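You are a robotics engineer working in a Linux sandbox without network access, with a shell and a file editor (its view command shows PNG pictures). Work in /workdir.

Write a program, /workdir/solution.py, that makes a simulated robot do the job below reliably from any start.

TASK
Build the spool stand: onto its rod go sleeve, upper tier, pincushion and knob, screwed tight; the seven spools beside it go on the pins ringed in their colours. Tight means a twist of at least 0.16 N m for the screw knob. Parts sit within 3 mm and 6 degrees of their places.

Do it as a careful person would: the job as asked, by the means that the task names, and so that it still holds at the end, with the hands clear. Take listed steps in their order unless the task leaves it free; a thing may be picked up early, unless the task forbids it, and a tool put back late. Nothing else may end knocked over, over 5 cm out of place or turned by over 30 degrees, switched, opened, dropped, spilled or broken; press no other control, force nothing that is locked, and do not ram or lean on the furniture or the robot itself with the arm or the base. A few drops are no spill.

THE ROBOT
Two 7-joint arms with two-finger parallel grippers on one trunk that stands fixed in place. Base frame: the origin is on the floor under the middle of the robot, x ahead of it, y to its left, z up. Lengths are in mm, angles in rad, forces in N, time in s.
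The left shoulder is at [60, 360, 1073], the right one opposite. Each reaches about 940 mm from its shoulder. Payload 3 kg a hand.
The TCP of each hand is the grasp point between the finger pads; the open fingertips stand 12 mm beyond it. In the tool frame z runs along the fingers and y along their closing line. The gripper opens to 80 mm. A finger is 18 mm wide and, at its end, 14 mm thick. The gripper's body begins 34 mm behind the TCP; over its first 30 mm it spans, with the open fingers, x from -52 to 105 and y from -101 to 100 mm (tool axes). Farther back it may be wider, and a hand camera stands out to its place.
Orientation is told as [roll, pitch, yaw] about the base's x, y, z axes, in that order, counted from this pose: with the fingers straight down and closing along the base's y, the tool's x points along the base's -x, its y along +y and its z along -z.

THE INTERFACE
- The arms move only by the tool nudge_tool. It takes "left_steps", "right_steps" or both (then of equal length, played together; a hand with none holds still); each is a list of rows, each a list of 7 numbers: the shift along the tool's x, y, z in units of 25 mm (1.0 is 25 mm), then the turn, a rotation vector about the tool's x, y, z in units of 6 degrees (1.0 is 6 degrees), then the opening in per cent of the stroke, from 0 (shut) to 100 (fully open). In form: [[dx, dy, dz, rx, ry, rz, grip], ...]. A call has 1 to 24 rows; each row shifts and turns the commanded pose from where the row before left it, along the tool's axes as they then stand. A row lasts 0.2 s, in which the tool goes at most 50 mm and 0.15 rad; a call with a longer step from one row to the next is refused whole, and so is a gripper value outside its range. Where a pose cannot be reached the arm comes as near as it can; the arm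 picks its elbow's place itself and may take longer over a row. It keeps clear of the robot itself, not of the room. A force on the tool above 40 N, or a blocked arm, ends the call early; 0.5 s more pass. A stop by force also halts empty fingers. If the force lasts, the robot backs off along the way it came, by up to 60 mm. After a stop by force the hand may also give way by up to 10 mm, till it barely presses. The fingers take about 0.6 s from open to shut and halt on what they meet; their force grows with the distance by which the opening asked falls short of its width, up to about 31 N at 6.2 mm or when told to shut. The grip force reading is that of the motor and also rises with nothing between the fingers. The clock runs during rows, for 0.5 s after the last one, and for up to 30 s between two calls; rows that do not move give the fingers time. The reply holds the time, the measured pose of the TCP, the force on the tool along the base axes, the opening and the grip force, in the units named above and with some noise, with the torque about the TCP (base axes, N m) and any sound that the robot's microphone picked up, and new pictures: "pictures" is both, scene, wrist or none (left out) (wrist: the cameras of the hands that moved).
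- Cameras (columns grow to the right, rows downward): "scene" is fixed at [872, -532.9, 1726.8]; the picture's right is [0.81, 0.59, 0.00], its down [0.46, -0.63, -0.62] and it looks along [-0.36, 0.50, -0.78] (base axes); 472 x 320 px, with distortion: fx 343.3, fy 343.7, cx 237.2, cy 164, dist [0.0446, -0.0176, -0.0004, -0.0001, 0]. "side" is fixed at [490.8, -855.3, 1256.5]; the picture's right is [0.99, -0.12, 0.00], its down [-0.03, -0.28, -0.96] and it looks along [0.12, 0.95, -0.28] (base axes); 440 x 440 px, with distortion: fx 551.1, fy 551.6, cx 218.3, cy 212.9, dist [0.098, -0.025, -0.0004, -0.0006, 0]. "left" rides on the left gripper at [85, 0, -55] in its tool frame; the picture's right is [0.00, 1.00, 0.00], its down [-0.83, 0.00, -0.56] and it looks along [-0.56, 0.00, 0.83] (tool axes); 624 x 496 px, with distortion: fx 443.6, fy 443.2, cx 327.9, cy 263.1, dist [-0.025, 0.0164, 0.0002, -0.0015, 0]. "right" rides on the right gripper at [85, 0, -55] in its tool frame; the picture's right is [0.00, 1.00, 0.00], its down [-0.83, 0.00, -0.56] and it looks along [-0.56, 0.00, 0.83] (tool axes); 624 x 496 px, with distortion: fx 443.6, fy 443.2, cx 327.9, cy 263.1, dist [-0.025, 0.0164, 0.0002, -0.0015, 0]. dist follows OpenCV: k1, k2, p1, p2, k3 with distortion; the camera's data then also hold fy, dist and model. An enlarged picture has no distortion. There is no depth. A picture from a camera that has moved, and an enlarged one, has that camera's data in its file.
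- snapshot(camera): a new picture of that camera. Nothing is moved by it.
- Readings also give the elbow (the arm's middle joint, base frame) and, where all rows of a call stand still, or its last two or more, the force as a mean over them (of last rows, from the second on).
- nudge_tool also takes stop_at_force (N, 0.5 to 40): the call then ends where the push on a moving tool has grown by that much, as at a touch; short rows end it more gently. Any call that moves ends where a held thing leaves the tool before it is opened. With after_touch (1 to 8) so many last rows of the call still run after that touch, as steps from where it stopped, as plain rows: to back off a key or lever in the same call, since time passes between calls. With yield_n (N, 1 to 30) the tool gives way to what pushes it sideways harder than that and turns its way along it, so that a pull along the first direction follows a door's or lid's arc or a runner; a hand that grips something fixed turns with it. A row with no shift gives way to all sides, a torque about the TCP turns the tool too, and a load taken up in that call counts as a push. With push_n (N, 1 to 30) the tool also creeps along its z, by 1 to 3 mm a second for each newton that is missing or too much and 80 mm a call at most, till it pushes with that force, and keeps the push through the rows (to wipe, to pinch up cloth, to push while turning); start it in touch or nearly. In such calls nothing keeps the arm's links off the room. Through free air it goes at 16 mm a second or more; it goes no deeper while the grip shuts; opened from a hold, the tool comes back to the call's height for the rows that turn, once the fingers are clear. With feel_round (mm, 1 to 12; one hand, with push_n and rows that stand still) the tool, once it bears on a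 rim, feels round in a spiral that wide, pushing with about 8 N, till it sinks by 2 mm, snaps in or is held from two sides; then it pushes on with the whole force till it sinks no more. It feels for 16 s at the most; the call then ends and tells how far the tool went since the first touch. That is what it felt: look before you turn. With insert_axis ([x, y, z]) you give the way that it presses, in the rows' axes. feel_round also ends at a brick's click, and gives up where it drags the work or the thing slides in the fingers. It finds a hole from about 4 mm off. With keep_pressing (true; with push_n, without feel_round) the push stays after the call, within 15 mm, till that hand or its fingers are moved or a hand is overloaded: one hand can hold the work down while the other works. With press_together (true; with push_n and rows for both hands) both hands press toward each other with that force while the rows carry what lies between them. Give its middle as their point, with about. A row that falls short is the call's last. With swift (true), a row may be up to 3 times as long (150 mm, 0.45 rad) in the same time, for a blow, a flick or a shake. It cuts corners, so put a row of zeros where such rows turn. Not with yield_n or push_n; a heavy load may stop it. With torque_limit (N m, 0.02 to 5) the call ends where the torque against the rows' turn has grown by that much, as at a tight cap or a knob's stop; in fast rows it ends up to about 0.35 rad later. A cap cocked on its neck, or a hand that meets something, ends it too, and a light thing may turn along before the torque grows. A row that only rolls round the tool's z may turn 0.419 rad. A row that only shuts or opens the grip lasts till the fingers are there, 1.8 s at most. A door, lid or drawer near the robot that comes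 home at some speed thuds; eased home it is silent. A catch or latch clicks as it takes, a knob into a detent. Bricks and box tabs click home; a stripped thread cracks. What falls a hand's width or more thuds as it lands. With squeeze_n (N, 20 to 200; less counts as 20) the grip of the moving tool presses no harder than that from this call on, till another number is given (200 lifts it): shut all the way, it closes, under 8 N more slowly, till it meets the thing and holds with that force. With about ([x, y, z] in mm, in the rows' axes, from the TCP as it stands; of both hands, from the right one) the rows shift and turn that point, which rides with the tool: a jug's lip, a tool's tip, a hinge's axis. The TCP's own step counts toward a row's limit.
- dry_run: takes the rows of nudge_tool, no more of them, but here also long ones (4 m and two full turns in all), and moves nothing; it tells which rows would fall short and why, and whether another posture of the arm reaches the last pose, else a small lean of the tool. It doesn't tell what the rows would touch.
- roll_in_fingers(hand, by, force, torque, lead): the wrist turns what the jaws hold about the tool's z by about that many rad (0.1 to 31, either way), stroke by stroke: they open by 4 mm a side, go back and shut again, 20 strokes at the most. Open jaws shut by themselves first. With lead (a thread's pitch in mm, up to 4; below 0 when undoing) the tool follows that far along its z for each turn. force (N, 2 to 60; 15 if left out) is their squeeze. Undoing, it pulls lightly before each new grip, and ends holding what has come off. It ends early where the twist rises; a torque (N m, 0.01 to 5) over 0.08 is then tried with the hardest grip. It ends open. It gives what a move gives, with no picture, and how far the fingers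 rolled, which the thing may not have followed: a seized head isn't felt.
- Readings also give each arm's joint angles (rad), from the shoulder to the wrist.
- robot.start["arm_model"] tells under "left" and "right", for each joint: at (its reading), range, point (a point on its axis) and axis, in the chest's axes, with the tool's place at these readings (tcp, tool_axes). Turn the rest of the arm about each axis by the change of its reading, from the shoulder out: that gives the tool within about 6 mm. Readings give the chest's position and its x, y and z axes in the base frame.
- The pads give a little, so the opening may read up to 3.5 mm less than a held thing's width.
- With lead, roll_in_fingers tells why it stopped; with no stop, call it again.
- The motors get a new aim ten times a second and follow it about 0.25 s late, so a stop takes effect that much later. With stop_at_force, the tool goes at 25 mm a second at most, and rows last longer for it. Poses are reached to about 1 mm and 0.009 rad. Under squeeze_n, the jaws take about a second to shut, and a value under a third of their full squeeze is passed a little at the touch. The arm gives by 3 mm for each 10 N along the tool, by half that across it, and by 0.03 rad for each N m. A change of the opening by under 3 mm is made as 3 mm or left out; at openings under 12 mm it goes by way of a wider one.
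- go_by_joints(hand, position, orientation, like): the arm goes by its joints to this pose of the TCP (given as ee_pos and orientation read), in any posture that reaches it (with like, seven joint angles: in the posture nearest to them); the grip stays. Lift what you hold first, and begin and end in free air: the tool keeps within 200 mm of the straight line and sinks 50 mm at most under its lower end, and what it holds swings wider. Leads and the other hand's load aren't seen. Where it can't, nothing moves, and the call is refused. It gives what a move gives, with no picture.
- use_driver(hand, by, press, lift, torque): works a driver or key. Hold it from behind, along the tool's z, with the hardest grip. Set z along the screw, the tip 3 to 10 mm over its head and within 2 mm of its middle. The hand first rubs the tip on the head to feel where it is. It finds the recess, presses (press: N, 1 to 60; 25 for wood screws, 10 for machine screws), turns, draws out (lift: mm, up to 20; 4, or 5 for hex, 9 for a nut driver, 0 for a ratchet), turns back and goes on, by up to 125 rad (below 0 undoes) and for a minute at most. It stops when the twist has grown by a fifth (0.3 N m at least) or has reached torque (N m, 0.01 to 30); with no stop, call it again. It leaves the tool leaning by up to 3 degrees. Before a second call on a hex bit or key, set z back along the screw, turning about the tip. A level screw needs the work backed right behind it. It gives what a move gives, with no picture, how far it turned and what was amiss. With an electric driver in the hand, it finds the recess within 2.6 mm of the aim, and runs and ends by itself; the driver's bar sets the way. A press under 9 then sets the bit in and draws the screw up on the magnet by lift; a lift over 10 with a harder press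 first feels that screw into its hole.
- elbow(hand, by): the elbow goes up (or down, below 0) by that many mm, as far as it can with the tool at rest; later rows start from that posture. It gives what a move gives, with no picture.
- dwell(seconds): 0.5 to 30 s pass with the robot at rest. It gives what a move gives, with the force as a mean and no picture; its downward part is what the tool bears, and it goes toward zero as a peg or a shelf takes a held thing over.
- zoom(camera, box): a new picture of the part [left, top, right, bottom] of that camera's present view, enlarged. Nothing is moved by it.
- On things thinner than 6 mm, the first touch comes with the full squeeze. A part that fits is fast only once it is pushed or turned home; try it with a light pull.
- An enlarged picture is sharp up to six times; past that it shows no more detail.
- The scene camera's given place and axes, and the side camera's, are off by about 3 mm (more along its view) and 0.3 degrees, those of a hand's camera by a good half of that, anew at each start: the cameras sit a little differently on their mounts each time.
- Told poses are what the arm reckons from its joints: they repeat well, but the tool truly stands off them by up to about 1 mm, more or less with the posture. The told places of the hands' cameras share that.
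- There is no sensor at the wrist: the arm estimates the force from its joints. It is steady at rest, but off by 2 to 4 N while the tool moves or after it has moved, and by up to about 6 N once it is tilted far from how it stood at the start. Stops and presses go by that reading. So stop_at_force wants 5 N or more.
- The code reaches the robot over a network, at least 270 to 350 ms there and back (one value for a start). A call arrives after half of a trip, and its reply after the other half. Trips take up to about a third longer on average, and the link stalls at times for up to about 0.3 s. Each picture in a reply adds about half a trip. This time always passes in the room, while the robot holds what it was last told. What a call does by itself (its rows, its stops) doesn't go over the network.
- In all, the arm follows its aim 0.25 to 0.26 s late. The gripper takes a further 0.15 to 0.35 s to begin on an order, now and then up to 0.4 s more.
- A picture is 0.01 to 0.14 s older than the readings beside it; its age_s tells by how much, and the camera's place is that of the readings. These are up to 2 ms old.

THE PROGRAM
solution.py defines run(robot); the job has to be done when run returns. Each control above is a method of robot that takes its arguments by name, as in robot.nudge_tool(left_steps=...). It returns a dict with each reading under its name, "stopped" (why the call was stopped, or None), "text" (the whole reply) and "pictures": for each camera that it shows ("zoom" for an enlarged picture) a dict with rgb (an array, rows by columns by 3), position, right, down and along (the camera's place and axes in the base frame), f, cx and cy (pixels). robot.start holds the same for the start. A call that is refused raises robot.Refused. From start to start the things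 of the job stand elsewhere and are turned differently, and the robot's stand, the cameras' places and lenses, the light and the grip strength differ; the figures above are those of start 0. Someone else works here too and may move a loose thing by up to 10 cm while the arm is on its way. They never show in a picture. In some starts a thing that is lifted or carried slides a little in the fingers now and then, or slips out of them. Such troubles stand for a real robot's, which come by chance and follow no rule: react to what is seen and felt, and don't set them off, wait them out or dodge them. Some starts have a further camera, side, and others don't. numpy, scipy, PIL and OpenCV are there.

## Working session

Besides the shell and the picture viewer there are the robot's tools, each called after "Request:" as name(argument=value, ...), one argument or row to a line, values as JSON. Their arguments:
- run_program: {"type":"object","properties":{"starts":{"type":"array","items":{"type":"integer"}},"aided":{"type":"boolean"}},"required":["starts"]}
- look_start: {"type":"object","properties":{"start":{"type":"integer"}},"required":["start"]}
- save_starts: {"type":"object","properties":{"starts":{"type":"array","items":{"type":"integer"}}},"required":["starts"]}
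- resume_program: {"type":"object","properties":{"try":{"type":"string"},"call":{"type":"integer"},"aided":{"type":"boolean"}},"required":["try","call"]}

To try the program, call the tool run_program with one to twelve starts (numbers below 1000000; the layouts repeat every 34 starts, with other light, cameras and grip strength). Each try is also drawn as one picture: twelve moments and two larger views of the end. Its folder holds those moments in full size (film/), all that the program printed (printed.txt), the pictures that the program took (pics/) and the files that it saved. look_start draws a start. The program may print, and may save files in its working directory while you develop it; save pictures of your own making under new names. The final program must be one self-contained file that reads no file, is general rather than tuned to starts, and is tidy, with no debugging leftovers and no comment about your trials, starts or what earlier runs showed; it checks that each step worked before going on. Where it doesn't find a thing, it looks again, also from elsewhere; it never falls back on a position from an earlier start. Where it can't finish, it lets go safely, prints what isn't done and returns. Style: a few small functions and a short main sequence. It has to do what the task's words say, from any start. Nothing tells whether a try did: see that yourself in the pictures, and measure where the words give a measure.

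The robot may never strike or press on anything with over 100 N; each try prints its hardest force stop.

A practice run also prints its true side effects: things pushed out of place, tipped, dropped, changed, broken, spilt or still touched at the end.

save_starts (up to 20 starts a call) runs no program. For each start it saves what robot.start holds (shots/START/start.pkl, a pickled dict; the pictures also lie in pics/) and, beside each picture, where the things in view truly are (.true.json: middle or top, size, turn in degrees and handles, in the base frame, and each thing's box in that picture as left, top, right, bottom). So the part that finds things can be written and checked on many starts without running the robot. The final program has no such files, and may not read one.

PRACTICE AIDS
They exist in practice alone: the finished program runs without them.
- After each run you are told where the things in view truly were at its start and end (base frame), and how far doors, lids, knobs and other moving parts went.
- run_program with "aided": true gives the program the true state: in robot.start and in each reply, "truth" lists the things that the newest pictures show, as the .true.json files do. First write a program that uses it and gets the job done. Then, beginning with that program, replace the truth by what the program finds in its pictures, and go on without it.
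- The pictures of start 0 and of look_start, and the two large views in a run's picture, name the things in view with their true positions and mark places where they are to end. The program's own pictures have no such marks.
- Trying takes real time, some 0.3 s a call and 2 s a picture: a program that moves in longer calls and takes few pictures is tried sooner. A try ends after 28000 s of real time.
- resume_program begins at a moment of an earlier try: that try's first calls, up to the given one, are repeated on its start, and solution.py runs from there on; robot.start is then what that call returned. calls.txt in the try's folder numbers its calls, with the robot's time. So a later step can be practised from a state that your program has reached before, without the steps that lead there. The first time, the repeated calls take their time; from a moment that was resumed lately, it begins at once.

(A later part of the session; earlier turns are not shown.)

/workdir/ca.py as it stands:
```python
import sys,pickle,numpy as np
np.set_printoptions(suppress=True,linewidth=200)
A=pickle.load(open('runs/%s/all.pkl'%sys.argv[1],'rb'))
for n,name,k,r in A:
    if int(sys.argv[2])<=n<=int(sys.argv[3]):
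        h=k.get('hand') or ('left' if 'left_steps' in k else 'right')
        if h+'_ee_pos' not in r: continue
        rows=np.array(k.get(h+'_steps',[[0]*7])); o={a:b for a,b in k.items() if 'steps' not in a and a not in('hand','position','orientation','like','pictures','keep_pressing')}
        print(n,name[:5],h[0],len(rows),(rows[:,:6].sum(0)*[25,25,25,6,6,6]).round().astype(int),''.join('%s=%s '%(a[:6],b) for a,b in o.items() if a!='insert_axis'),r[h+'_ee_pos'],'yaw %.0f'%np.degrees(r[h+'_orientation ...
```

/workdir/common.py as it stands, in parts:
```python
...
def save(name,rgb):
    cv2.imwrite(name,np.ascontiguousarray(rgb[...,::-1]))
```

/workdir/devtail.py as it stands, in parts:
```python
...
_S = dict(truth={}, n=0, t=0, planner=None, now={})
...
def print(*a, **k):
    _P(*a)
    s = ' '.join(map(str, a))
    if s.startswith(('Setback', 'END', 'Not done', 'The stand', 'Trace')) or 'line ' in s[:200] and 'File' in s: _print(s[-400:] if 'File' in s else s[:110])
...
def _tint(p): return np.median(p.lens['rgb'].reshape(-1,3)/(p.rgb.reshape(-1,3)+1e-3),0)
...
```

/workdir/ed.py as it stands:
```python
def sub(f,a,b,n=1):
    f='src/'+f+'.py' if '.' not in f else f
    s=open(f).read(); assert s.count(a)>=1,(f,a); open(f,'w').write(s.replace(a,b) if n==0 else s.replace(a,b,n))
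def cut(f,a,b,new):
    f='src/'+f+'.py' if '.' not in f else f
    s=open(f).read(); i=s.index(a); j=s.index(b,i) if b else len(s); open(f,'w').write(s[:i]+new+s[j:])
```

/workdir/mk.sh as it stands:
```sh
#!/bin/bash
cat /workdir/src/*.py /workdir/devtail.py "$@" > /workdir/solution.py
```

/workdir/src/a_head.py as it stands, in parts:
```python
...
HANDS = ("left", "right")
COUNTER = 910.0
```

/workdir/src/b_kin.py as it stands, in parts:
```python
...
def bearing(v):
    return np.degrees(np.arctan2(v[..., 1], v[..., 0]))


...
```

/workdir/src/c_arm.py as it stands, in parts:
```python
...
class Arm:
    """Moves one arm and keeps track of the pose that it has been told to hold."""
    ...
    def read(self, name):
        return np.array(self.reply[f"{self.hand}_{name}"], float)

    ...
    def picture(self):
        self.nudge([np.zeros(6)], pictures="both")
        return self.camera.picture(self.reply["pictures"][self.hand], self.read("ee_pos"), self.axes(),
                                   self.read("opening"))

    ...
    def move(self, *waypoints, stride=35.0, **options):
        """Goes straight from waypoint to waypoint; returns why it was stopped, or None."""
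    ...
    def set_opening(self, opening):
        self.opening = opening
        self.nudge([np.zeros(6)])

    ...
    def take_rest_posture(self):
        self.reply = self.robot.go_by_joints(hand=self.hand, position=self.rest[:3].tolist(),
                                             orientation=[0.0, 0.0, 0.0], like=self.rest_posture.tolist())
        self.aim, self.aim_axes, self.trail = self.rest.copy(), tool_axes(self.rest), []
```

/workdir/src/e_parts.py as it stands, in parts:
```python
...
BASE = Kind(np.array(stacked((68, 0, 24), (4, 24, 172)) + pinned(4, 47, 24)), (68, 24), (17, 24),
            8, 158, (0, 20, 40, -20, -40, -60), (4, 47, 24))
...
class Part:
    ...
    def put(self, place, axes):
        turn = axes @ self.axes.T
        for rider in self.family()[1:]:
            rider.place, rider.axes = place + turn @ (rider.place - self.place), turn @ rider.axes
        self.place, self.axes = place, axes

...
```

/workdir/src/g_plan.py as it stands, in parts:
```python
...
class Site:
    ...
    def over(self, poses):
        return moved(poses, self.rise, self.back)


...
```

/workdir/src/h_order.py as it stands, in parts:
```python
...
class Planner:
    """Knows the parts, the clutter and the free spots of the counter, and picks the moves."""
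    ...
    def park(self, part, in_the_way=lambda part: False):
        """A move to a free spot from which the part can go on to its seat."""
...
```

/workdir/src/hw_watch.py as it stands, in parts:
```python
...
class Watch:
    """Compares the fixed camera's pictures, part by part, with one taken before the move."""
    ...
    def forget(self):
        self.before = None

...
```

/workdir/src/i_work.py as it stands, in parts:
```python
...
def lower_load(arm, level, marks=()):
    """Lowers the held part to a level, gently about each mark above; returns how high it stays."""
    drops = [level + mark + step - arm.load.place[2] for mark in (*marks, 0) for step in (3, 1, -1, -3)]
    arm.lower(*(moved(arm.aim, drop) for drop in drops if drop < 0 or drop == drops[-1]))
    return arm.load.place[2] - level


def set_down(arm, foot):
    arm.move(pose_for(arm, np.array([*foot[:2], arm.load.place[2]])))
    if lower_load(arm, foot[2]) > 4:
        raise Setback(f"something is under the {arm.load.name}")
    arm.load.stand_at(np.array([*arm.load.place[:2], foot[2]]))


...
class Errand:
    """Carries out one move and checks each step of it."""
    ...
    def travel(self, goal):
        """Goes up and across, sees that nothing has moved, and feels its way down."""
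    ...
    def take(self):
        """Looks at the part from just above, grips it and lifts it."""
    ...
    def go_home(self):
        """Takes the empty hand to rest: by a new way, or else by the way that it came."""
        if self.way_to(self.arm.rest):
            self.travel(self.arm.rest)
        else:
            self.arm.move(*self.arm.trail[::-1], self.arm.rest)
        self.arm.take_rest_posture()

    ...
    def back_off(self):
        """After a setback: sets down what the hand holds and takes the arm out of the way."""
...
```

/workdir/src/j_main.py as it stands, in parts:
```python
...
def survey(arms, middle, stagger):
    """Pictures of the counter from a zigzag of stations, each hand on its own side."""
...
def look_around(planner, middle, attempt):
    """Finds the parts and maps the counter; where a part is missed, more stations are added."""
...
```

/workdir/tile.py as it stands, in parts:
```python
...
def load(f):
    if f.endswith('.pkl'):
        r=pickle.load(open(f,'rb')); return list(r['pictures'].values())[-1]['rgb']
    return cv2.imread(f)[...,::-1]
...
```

```bash
cd /workdir && sed -n '/MOVE call 55/,/^scene/p' runs/020_start92/log.txt | cut -c1-170; python ca.py 020_start92 72 86 | cut -c1-200; sed -n '/MOVE call 38/,/^scene/p' runs/020_start100/log.txt | cut -c1-170; python ca.py 020_start100 44 56 | cut -c1-200
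```

```text
MOVE call 55 sleeve seat right take [ 584. -120.  956.  -98.  -70.] leave [727.  28. 980. -90. -70.] cost 10
   55 way to [ 584. -120. 1026.  -98.  -70.] level 1265
   60   163s sight sleeve       at [ 583.3 -115.2  910. ] d [-1.  -0.7  0. ] tilt 0.0 share 0.78 err [ 0.3 -0.2  0. ] truetilt 0
   65   173s load  sleeve       at [ 581.7 -114.8  979.6] d [ 0.1 -0.   0.1] tilt 0.3 share 0.79 err [-0.3  0.  -0.4] truetilt 0
   65 way to [ 797.  -22. 1100.  -90.  -70.] level 1138
   71   187s load  sleeve       at [ 795.3  -14.4 1053.8] d [ 0.  -0.1 -0.2] tilt 0.4 share 0.79 err [ 0.4 -0.6 -0.2] truetilt 0
   71   187s sight base         at [725.6  34.9 910. ] d [-0.9  0.4  0. ] tilt 0.0 share 0.72 err [0.6 0.9 0. ] truetilt 0
   71 way to [ 727.   28. 1140.  -90.  -70.] level 1140
   74   191s load  sleeve       at [ 724.8   34.8 1093.8] d [ 0.2 -0.   0.4] tilt 0.4 share 0.80 err [-0.1 -0.4  0.8] truetilt 0
   !! text 79 heard: thud
   80   201s lowered left 103.6
   82 way to [ 252. -360. 1265.    0.    0.] level 1265
   82 way to [ 252. -360. 1265.    0.    0.] level 1265
Setback: the sleeve does not go onto its seat
scene 117 12 base [727.  36.] slee^ [727.  36.] tier [ 727. -183.] pinc [643. -56.] oran [567.  29.] red  [591. 199.] blue [627.  25.] yell [667. 363.] gree [706. 211.] p
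72 nudge r 2 [ 38   0 -14   0   0   0]  [795.0, -20.0, 1139.1] yaw -90 F [1.5, -0.5, 0.8] T 0.3 op 14.9  
73 nudge r 4 [ 17 -70  47   0   0   0]  [724.7, 29.2, 1139.2] yaw -90 F [1.9, -0.4, 1.3] T 0.39 op 14.9  
74 nudge r 1 [0 0 0 0 0 0]  [724.9, 29.2, 1139.6] yaw -90 F [2.0, -0.1, 1.0] T 0.39 op 14.9  
75 nudge r 1 [-2 -1  2  0  0  0]  [724.2, 31.0, 1138.0] yaw -90 F [1.8, 0.2, 0.0] T 0.43 op 14.9  
76 nudge r 1 [-3  1  0  0  0  0]  [725.1, 30.4, 1134.5] yaw -90 F [2.7, 0.1, 0.2] T 0.58 op 14.9  
77 nudge r 1 [-2  0  0  0  0  0]  [725.1, 29.5, 1132.7] yaw -90 F [2.7, 1.3, -0.3] T 0.63 op 14.9  
78 nudge r 1 [-1  0  0  0  0  0]  [726.1, 29.0, 1131.7] yaw -90 F [1.9, 0.3, 0.8] T 0.5 op 14.9  
79 nudge r 12 [-145    0   54    0    0    0] stop_a=6.0  [725.4, 29.1, 1083.4] yaw -90 F [-1.3, -1.3, 1.0] T 0.28 op 7.4  and): the force on the tool changed by as much as was a
80 nudge r 6 [-100    0   37    0    0    0] stop_a=6.0  [725.4, 29.1, 1083.4] yaw -90 F [0.3, -0.1, 0.7] T 0.35 op 7.4  and): the force on the tool changed by as much as was a
81 nudge r 2 [0 0 0 0 0 0]  [725.4, 29.1, 1083.4] yaw -90 F [0.5, -0.2, 0.9] T 0.35 op 7.4  
82 nudge r 1 [0 0 0 0 0 0]  [726.6, 29.7, 1083.6] yaw -90 F [0.7, 0.9, 2.2] T 0.36 op 24.3  
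83 nudge r 23 [ 218 -551 -149   48  -70  -69]  [251.8, -359.8, 1265.0] yaw 0 F [0.4, 1.1, 0.3] T -0.1 op 24.3  
84 go_by r 1 [0 0 0 0 0 0]  [251.4, -360.2, 1265.3] yaw 0 F [1.0, -1.0, 1.3] T -0.1 op 24.3  
86 nudge l 21 [-10 107  11 -54  50 116]  [374.5, 416.3, 1270.1] yaw -132 F [-1.1, 1.0, 0.4] T -0.03 op 79.9  
MOVE call 38 base PARK left take [ 795.   80. 1068.    0.   20.] leave [ 752.   76. 1068.    0.   20.] cost 1
   38 way to [ 795.   80. 1138.    0.   20.] level 1265
   41   112s sight base         at [792.9  79.7 910. ] d [-2.2 -0.2  0. ] tilt 0.0 share 0.77 err [-1.1 -0.3  0. ] truetilt 0
   45 way to [ 752.   76. 1073.    0.   20.] level 1073
   48   124s lowered left 4.9
   50 way to [ 795.   80. 1138.    0.   20.] level 1138
   55   136s lowered left 1.3
   56 way to [ 252.  360. 1265.    0.    0.] level 1265
   56 way to [ 252.  360. 1265.    0.    0.] level 1265
Setback: something is under the base
scene 92 12 base [801.  81.] tier [ 684. -111.] pinc [ 783. -246.] red  [612. 265.] blue [625. 192.] oran [646.  64.] gree [680. 339.] purp [697. 222.] yell [751. 210.] w
44 nudge l 1 [0 0 0 0 0 0]  [792.4, 79.7, 1067.8] yaw 0 F [1.5, 0.0, 1.9] T -0.16 op 7.7  
45 nudge l 1 [-2  0 -5  0  0  0]  [792.8, 80.2, 1068.1] yaw 0 F [2.1, 0.1, -8.1] T -0.18 op 7.7  
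46 nudge l 2 [ 38  -4 -14   0   0   0]  [752.9, 76.1, 1072.7] yaw 0 F [3.2, -2.7, -2.1] T -0.08 op 7.7  
47 nudge l 1 [1 0 0 0 0 0]  [752.2, 76.2, 1072.8] yaw 0 F [2.6, -1.5, -2.6] T -0.11 op 7.7  
48 nudge l 4 [3 0 8 0 0 0] stop_a=6.0  [751.8, 75.9, 1072.7] yaw 0 F [2.1, -1.2, -1.9] T -0.07 op 7.7  nd): the force on the tool changed by as much as was as
49 nudge l 2 [0 0 0 0 0 0]  [752.4, 75.8, 1072.6] yaw 0 F [0.4, -0.9, -3.4] T -0.04 op 7.7  
50 nudge l 1 [0 0 0 0 0 0]  [752.4, 75.8, 1072.6] yaw 0 F [0.4, -0.9, -3.6] T -0.04 op 7.7  
51 nudge l 3 [-22   0 -61   0   0   0]  [751.6, 76.5, 1138.0] yaw 0 F [-0.5, 1.4, -9.9] T -0.15 op 7.7  
52 nudge l 2 [-41   4  15   0   0   0]  [795.5, 80.3, 1138.3] yaw 0 F [1.0, 2.2, -7.5] T -0.14 op 7.7  
53 nudge l 1 [0 0 0 0 0 0]  [795.4, 80.0, 1138.3] yaw 0 F [0.9, 2.5, -7.6] T -0.14 op 7.7  
54 nudge l 5 [25  0 69  0  0  0] stop_a=6.0  [794.4, 80.0, 1069.3] yaw 0 F [0.6, -1.5, -5.4] T -0.14 op 7.7  nd): the force on the tool changed by as much as was as
55 nudge l 3 [2 0 4 0 0 0] stop_a=6.0  [794.2, 80.0, 1069.1] yaw 0 F [2.5, -1.0, -5.5] T -0.19 op 7.7  nd): the force on the tool changed by as much as was as
56 nudge l 1 [0 0 0 0 0 0]  [794.5, 79.9, 1069.2] yaw 0 F [1.0, 0.4, 3.0] T -0.09 op 16.6  
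```

```bash
cd /workdir && python - <<'E'
from ed import *
sub('i_work','    if lower_load(arm, foot[2]) > 4:','    if lower_load(arm, foot[2]) > (8 if arm.load.kind is BASE else 4):')
E
python - <<'E'
import glob,re
for f in sorted(glob.glob('/workdir/runs/01[3579]*/log.txt')+glob.glob('/workdir/runs/018*/log.txt')+glob.glob('/workdir/runs/020*/log.txt')):
    L=open(f).read().split('\n'); out=[]; mv=''
    for i,l in enumerate(L):
        if l.startswith('MOVE call'): mv=l.split(); n0=int(mv[2])
        if l.startswith('Setback') and any(w in l for w in ('left the tool','not in the fingers','does not go','shifted in')):
            sc=next((x for x in L[i:] if x.startswith('scene')),''); nm=mv[3][:4].ljust(4) if len(mv[3])>3 else mv[3]+' '
            m=re.search(re.escape(nm)+r'([_^]?) \[([^\]]*)\]',sc)
            c=[int(x.split()[2]) for x in L[:i] if x.startswith('   !! stopped') or x.startswith('   !! text')]
            out.append('%s+%s:%s%s'%(mv[3],c[-1]-n0 if c else '?',l.split()[-1][:7] if 'left the' not in l else 'slip',{'_':'(LYING)','^':'(seat)','':'(up)'}[m.group(1)] if m else '(?)'))
    if out: print(f.split('/')[3],' '.join(out))
E
cat devdrop.py; cat t15.py
```

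```text
018_start11 sleeve+?:fingers(LYING)
018_start29 green+11:slip(LYING)
019_start13 sleeve+?:fingers(LYING) blue+?:fingers(LYING) blue+9:slip(LYING)
019_start17 sleeve+9:slip(up)
019_start3 sleeve+?:seat(seat)
019_start31 green+10:slip(LYING)
020_start101 orange+11:slip(up) purple+11:slip(LYING)
020_start76 yellow+11:slip(LYING)
020_start91 purple+9:slip(up)
020_start92 sleeve+24:seat(seat) white+9:slip(LYING)
020_start99 white+12:slip(LYING)

_K = {11: [672.0, -46.0], 16: [750.0, -34.0], 13: [712.0, -193.0]}
def _layout():
    c = _S.setdefault('c0', _S['truth']['base']['centre'][:2])
    return next((s for s, k in _K.items() if np.allclose(c, k, atol=1.5)), None)
_DROP = {11: ['sleeve', 'white spool'], 13: ['blue spool', 'sleeve', 'purple spool']}
@_wrap(Errand, 'take')
def _(old, s):
    old(s); todo = _DROP.get(_layout(), [])
    if s.part.name in todo:
        todo.remove(s.part.name); a = s.arm; p = a.aim.copy(); print('Setback dev drop', s.part.name)
        a.move(p + [0, 0, 0, 0, -35 * np.sign(p[4] + 1)]); a.set_opening(60); a.move(p)
@_wrap(Planner, 'settle_base')
def _(old, s):
    if _layout() == 16 and not s.base_shifts:
        b = s.parts['base']
        for site, price in s.base_sites():
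            if 40 <= price < 60 and site.turn and (m := s.direct(b, site) or s.clear_way(b, site)): print('Setback dev shift'); return m
    return old(s)
# Monte Carlo: lying part near the way between its place and the stand
exec(open('plan_test.py').read().split("if __name__")[0])
rng=np.random.default_rng(int(sys.argv[1])); N=int(sys.argv[2]); ok=0
for it in range(N):
    s=int(rng.choice(sorted(SC))); P=scene(s); P.trim_clutter()
    name=rng.choice(sys.argv[3].split(',')).replace('_',' '); 
    good=True
    for i in range(24):
        m=P.next_move()
        if not m: good=False; break
        if m.part.name==name: break
        apply(P,m)
    if not good: print(s,'pre-fail'); continue
    p=m.part
    for _ in range(200):
        u=rng.random()**2; mid=p.place*(1-u)+u*m.target.foot+[*rng.normal(0,35,2),0]; mid[2]=COUNTER+p.kind.radius
        axes=upright(rng.uniform(0,360))@ON_ITS_SIDE
        q=replace(p,place=mid-axes[:,2]*p.kind.height/2,axes=axes); ps=posts_of([q])
        if (room_among(ps,P.posts(p))-ps[:,2]).min()>0: break
    p.put(q.place,q.axes); P.trim_clutter(); line=[]; t=time.time()
    for i in range(8):
        m=P.next_move()
        if not m: break
        line.append('%s%s:%s%d>%d'%('' if m.target.host else '*',m.part.name[:4],m.arm.hand[0].upper(),m.take[4],m.leave[4])); apply(P,m)
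        if not p.lying: break
    ok+=not p.lying
    print(s,name,mid[:2].round(),'along %.0f'%(bearing(axes[:,2])%180),'OK' if not p.lying else 'FAIL','%.0fs'%(time.time()-t),' '.join(line),flush=True)
    if p.lying: pickle.dump((s,[(q.name,q.place,q.axes,q.mounted) for q in P.parts.values()],P.clutter),open('v/mc_%s_%d.pkl'%(sys.argv[1],it),'wb'))
print(ok,'/',N)
```

```bash
cd /workdir && export OMP_NUM_THREADS=1; rm -f v/mc_*; cat t16.py; (timeout 560 python t15.py 11 45 red_spool,blue_spool,white_spool,yellow_spool,green_spool,orange_spool,purple_spool,sleeve > o1.txt 2>&1 &) ; timeout 560 python t15.py 12 45 red_spool,blue_spool,white_spool,yellow_spool,green_spool,orange_spool,purple_spool,sleeve > o2.txt 2>&1; sleep 3; cat o1.txt o2.txt | grep -c OK;  cat o1.txt o2.txt | grep -v OK
```

```text
exec(open('plan_test.py').read().split("if __name__")[0])
from PIL import Image
ims=[]
for f in sys.argv[1:]:
    s,parts,cl=pickle.load(open(f,'rb')); P=scene(s); P.clutter=cl
    for n,p,a,m in parts:
        q=P.parts[n]; q.place,q.axes=p,a
        if m: q.host.riders.append(q)
    p=next(q for q in P.parts.values() if q.lying); site=P.site_of(p); posts=P.posts(p); poses=grip_poses(p.kind,site); poses=poses[(poses[:,3]>=-180)&(poses[:,3]<180)]
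    print(f,s,p.name,p.middle.round(),summ(P.takes(p,posts)))
    room=hand_room(poses,p.kind,posts); own=hand_room(poses,p.kind,posts_of([p]))
    print('  ',' '.join('%d/%d:%.0f,%.0f,%s'%(q[3],q[4],r,o,'/'.join('%d'%np.linalg.norm(q[:3]-200*tool_axes(q)[:,2]-a.kin.shoulder) for a in P.arms)) for q,r,o in zip(poses,room,own)))
    im=topview(P,poses[[np.argmax(room)]],1.0); ims.append(im[120:560,200:750])
Image.fromarray(np.hstack(ims)).save('v/t16.png')
33
15 green spool [709. -44.] along 33 FAIL 3s *base:R0>0
17 blue spool [776.  39.] along 82 FAIL 24s *base:R0>0
33 blue spool [778.  89.] along 88 FAIL 104s *base:L20>20 *base:L0>0 *base:L0>0
29 white spool [837. 162.] along 58 FAIL 18s *base:L0>0
11 orange spool [662.  47.] along 36 FAIL 1s 
0 purple spool [799. 174.] along 79 FAIL 10s *knob:L-20>-20 slee:R-70>-70 blue:L10>10 red :R10>10 yell:L10>10 whit:R40>40 tier:L45>45 gree:L0>0
```

```bash
cd /workdir && export OMP_NUM_THREADS=1; ls v/mc_*; python t16.py $(ls v/mc_* | head -5) | cut -c1-420; python - <<'E'
from PIL import Image
im=Image.open('/workdir/v/t16.png'); print(im.size); im.resize((im.width*2//3,im.height*2//3)).save('/workdir/v/a.png')
E
```

```text
v/mc_11_1.pkl
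v/mc_11_10.pkl
v/mc_11_6.pkl
v/mc_11_9.pkl
v/mc_12_18.pkl
v/mc_12_2.pkl
v/mc_11_1.pkl 15 green spool [709. -44. 926.] l[] r[]
   -147/-50:-42,3,709/555 -147/-45:-42,3,711/565 -147/40:-8,3,835/863 -147/30:-3,3,819/835 -147/25:8,3,812/820 -147/20:15,3,804/806 32/-50:-9,3,848/888 32/-45:-7,3,842/877 32/40:-56,3,715/579 32/30:-58,3,723/608 32/25:-57,3,728/624 32/20:-51,3,733/639
v/mc_11_10.pkl 29 white spool [837. 162. 926.] l[] r[]
   -122/-50:-5,3,766/785 -122/-45:1,3,768/794 -122/40:-9,3,858/1068 -122/30:-10,3,845/1042 -122/25:-10,3,839/1028 -122/20:-9,3,833/1015 57/-50:-13,3,869/1091 57/-45:-12,3,864/1081 57/40:1,3,770/807 57/30:1,3,775/833 57/25:1,3,778/847 57/20:-1,3,781/860
v/mc_11_6.pkl 17 blue spool [776.  39. 926.] l[] r[]
   -98/-50:-7,3,846/730 -98/-45:-6,3,841/734 -98/40:-14,3,758/913 -98/30:-13,3,761/894 -98/25:-12,3,764/884 -98/20:-14,3,767/874 81/-50:-15,3,756/930 81/-45:-15,3,756/923 81/40:-6,3,835/741 81/30:-8,3,824/756 81/25:-8,3,818/764 81/20:-8,3,813/772
v/mc_11_9.pkl 33 blue spool [778.  89. 926.] l[] r[]
   -92/-50:-10,3,836/765 -92/-45:-10,3,831/769 -92/40:-13,3,734/934 -92/30:-12,3,739/915 -92/25:-12,3,742/906 -92/20:-13,3,746/897 87/-50:-12,3,731/950 87/-45:-12,3,732/943 87/40:-10,3,824/775 87/30:-10,3,811/788 87/25:-9,3,805/796 87/20:-10,3,799/803
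v/mc_12_18.pkl 0 purple spool [799. 174. 926.] l[-45:13] r[]
   -101/-50:-14,3,789/797 -101/-45:-11,3,786/803 -101/40:2,3,767/1020 -101/30:2,3,765/998 -101/25:2,3,764/986 -101/20:2,3,763/975 78/-50:6,3,771/1040 78/-45:4,3,769/1031 78/40:-2,3,783/813 78/30:-2,3,777/832 78/25:-1,3,774/842 78/20:-1,3,772/853
(2750, 440)
```

View /workdir/v/a.png

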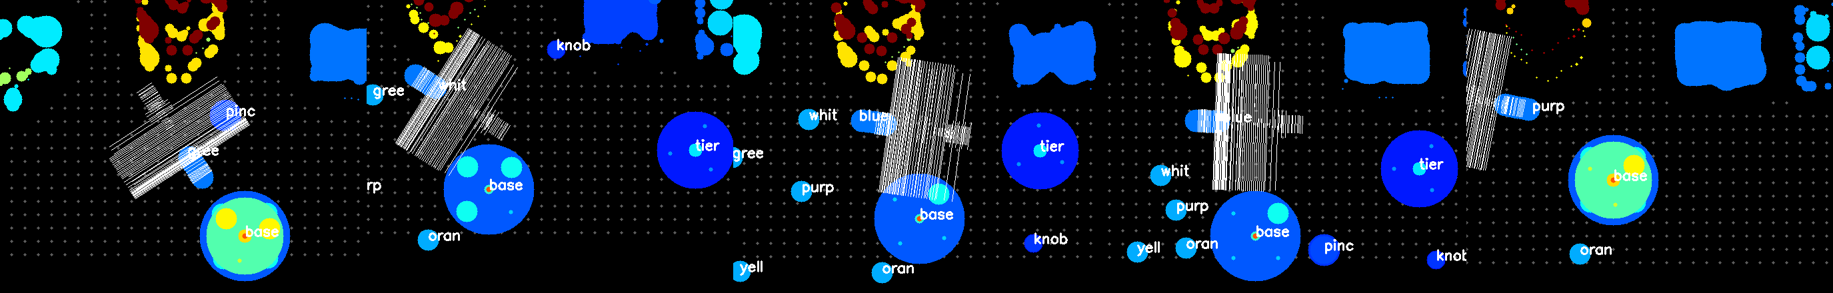

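```bash
cd /workdir && cat > devknob.py <<'E'

def _run(robot):
    arms = [Arm(robot, hand) for hand in HANDS]
    middle, planner = bearing(sum(arm.aim[:3] for arm in arms)), Planner(arms)
    watch = Watch(robot, planner)
    for arm in arms:
        arm.move([*arm.aim[:2], max(arm.aim[2], 1230), 0, 0]); arm.picture(); arm.move(arm.rest); arm.take_rest_posture()
    look_around(planner, middle, 0)
    rng = np.random.default_rng(int(abs(_S['truth']['base']['centre'][1]) * 10))
    watch.forget()
    for name in ('knob', 'pincushion'):
        part = planner.parts[name]; m = planner.park(part)
        if not m: continue
        _S['part'] = name
        e = Errand(m, planner, watch); a = m.arm
        try:
            e.take(); e.travel(m.target.over(m.leave)); p = a.aim.copy(); d = rng.uniform(15, 45) * -np.sign(p[4] + 1)
            a.move(p + [0, 0, 0, 0, d]); a.load = None; a.set_opening(70); a.move(p); robot.dwell(seconds=2); a.picture()
            t = _S['truth'][name]; print('END drop', name, round(d), 'tilt', t['tilt'], 'off', np.round(np.array(t['centre']) - m.target.foot), t['foot_top_z'])
            part.put(np.array([*t['centre'][:2], COUNTER]), np.eye(3)); e.go_home()
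        except Setback as why:
            print('Setback', why); e.back_off()
    pictures = survey(arms, middle, 0)
    _pk.dump([(p.lens, p.position, p.usable > 0, _tint(p)) for p in pictures], open('views_dropped.pkl', 'wb'))
    _pk.dump(_S['truth'], open('truth_dropped.pkl', 'wb'))
E
./mk.sh devknob.py
```

```text
(no output)
```

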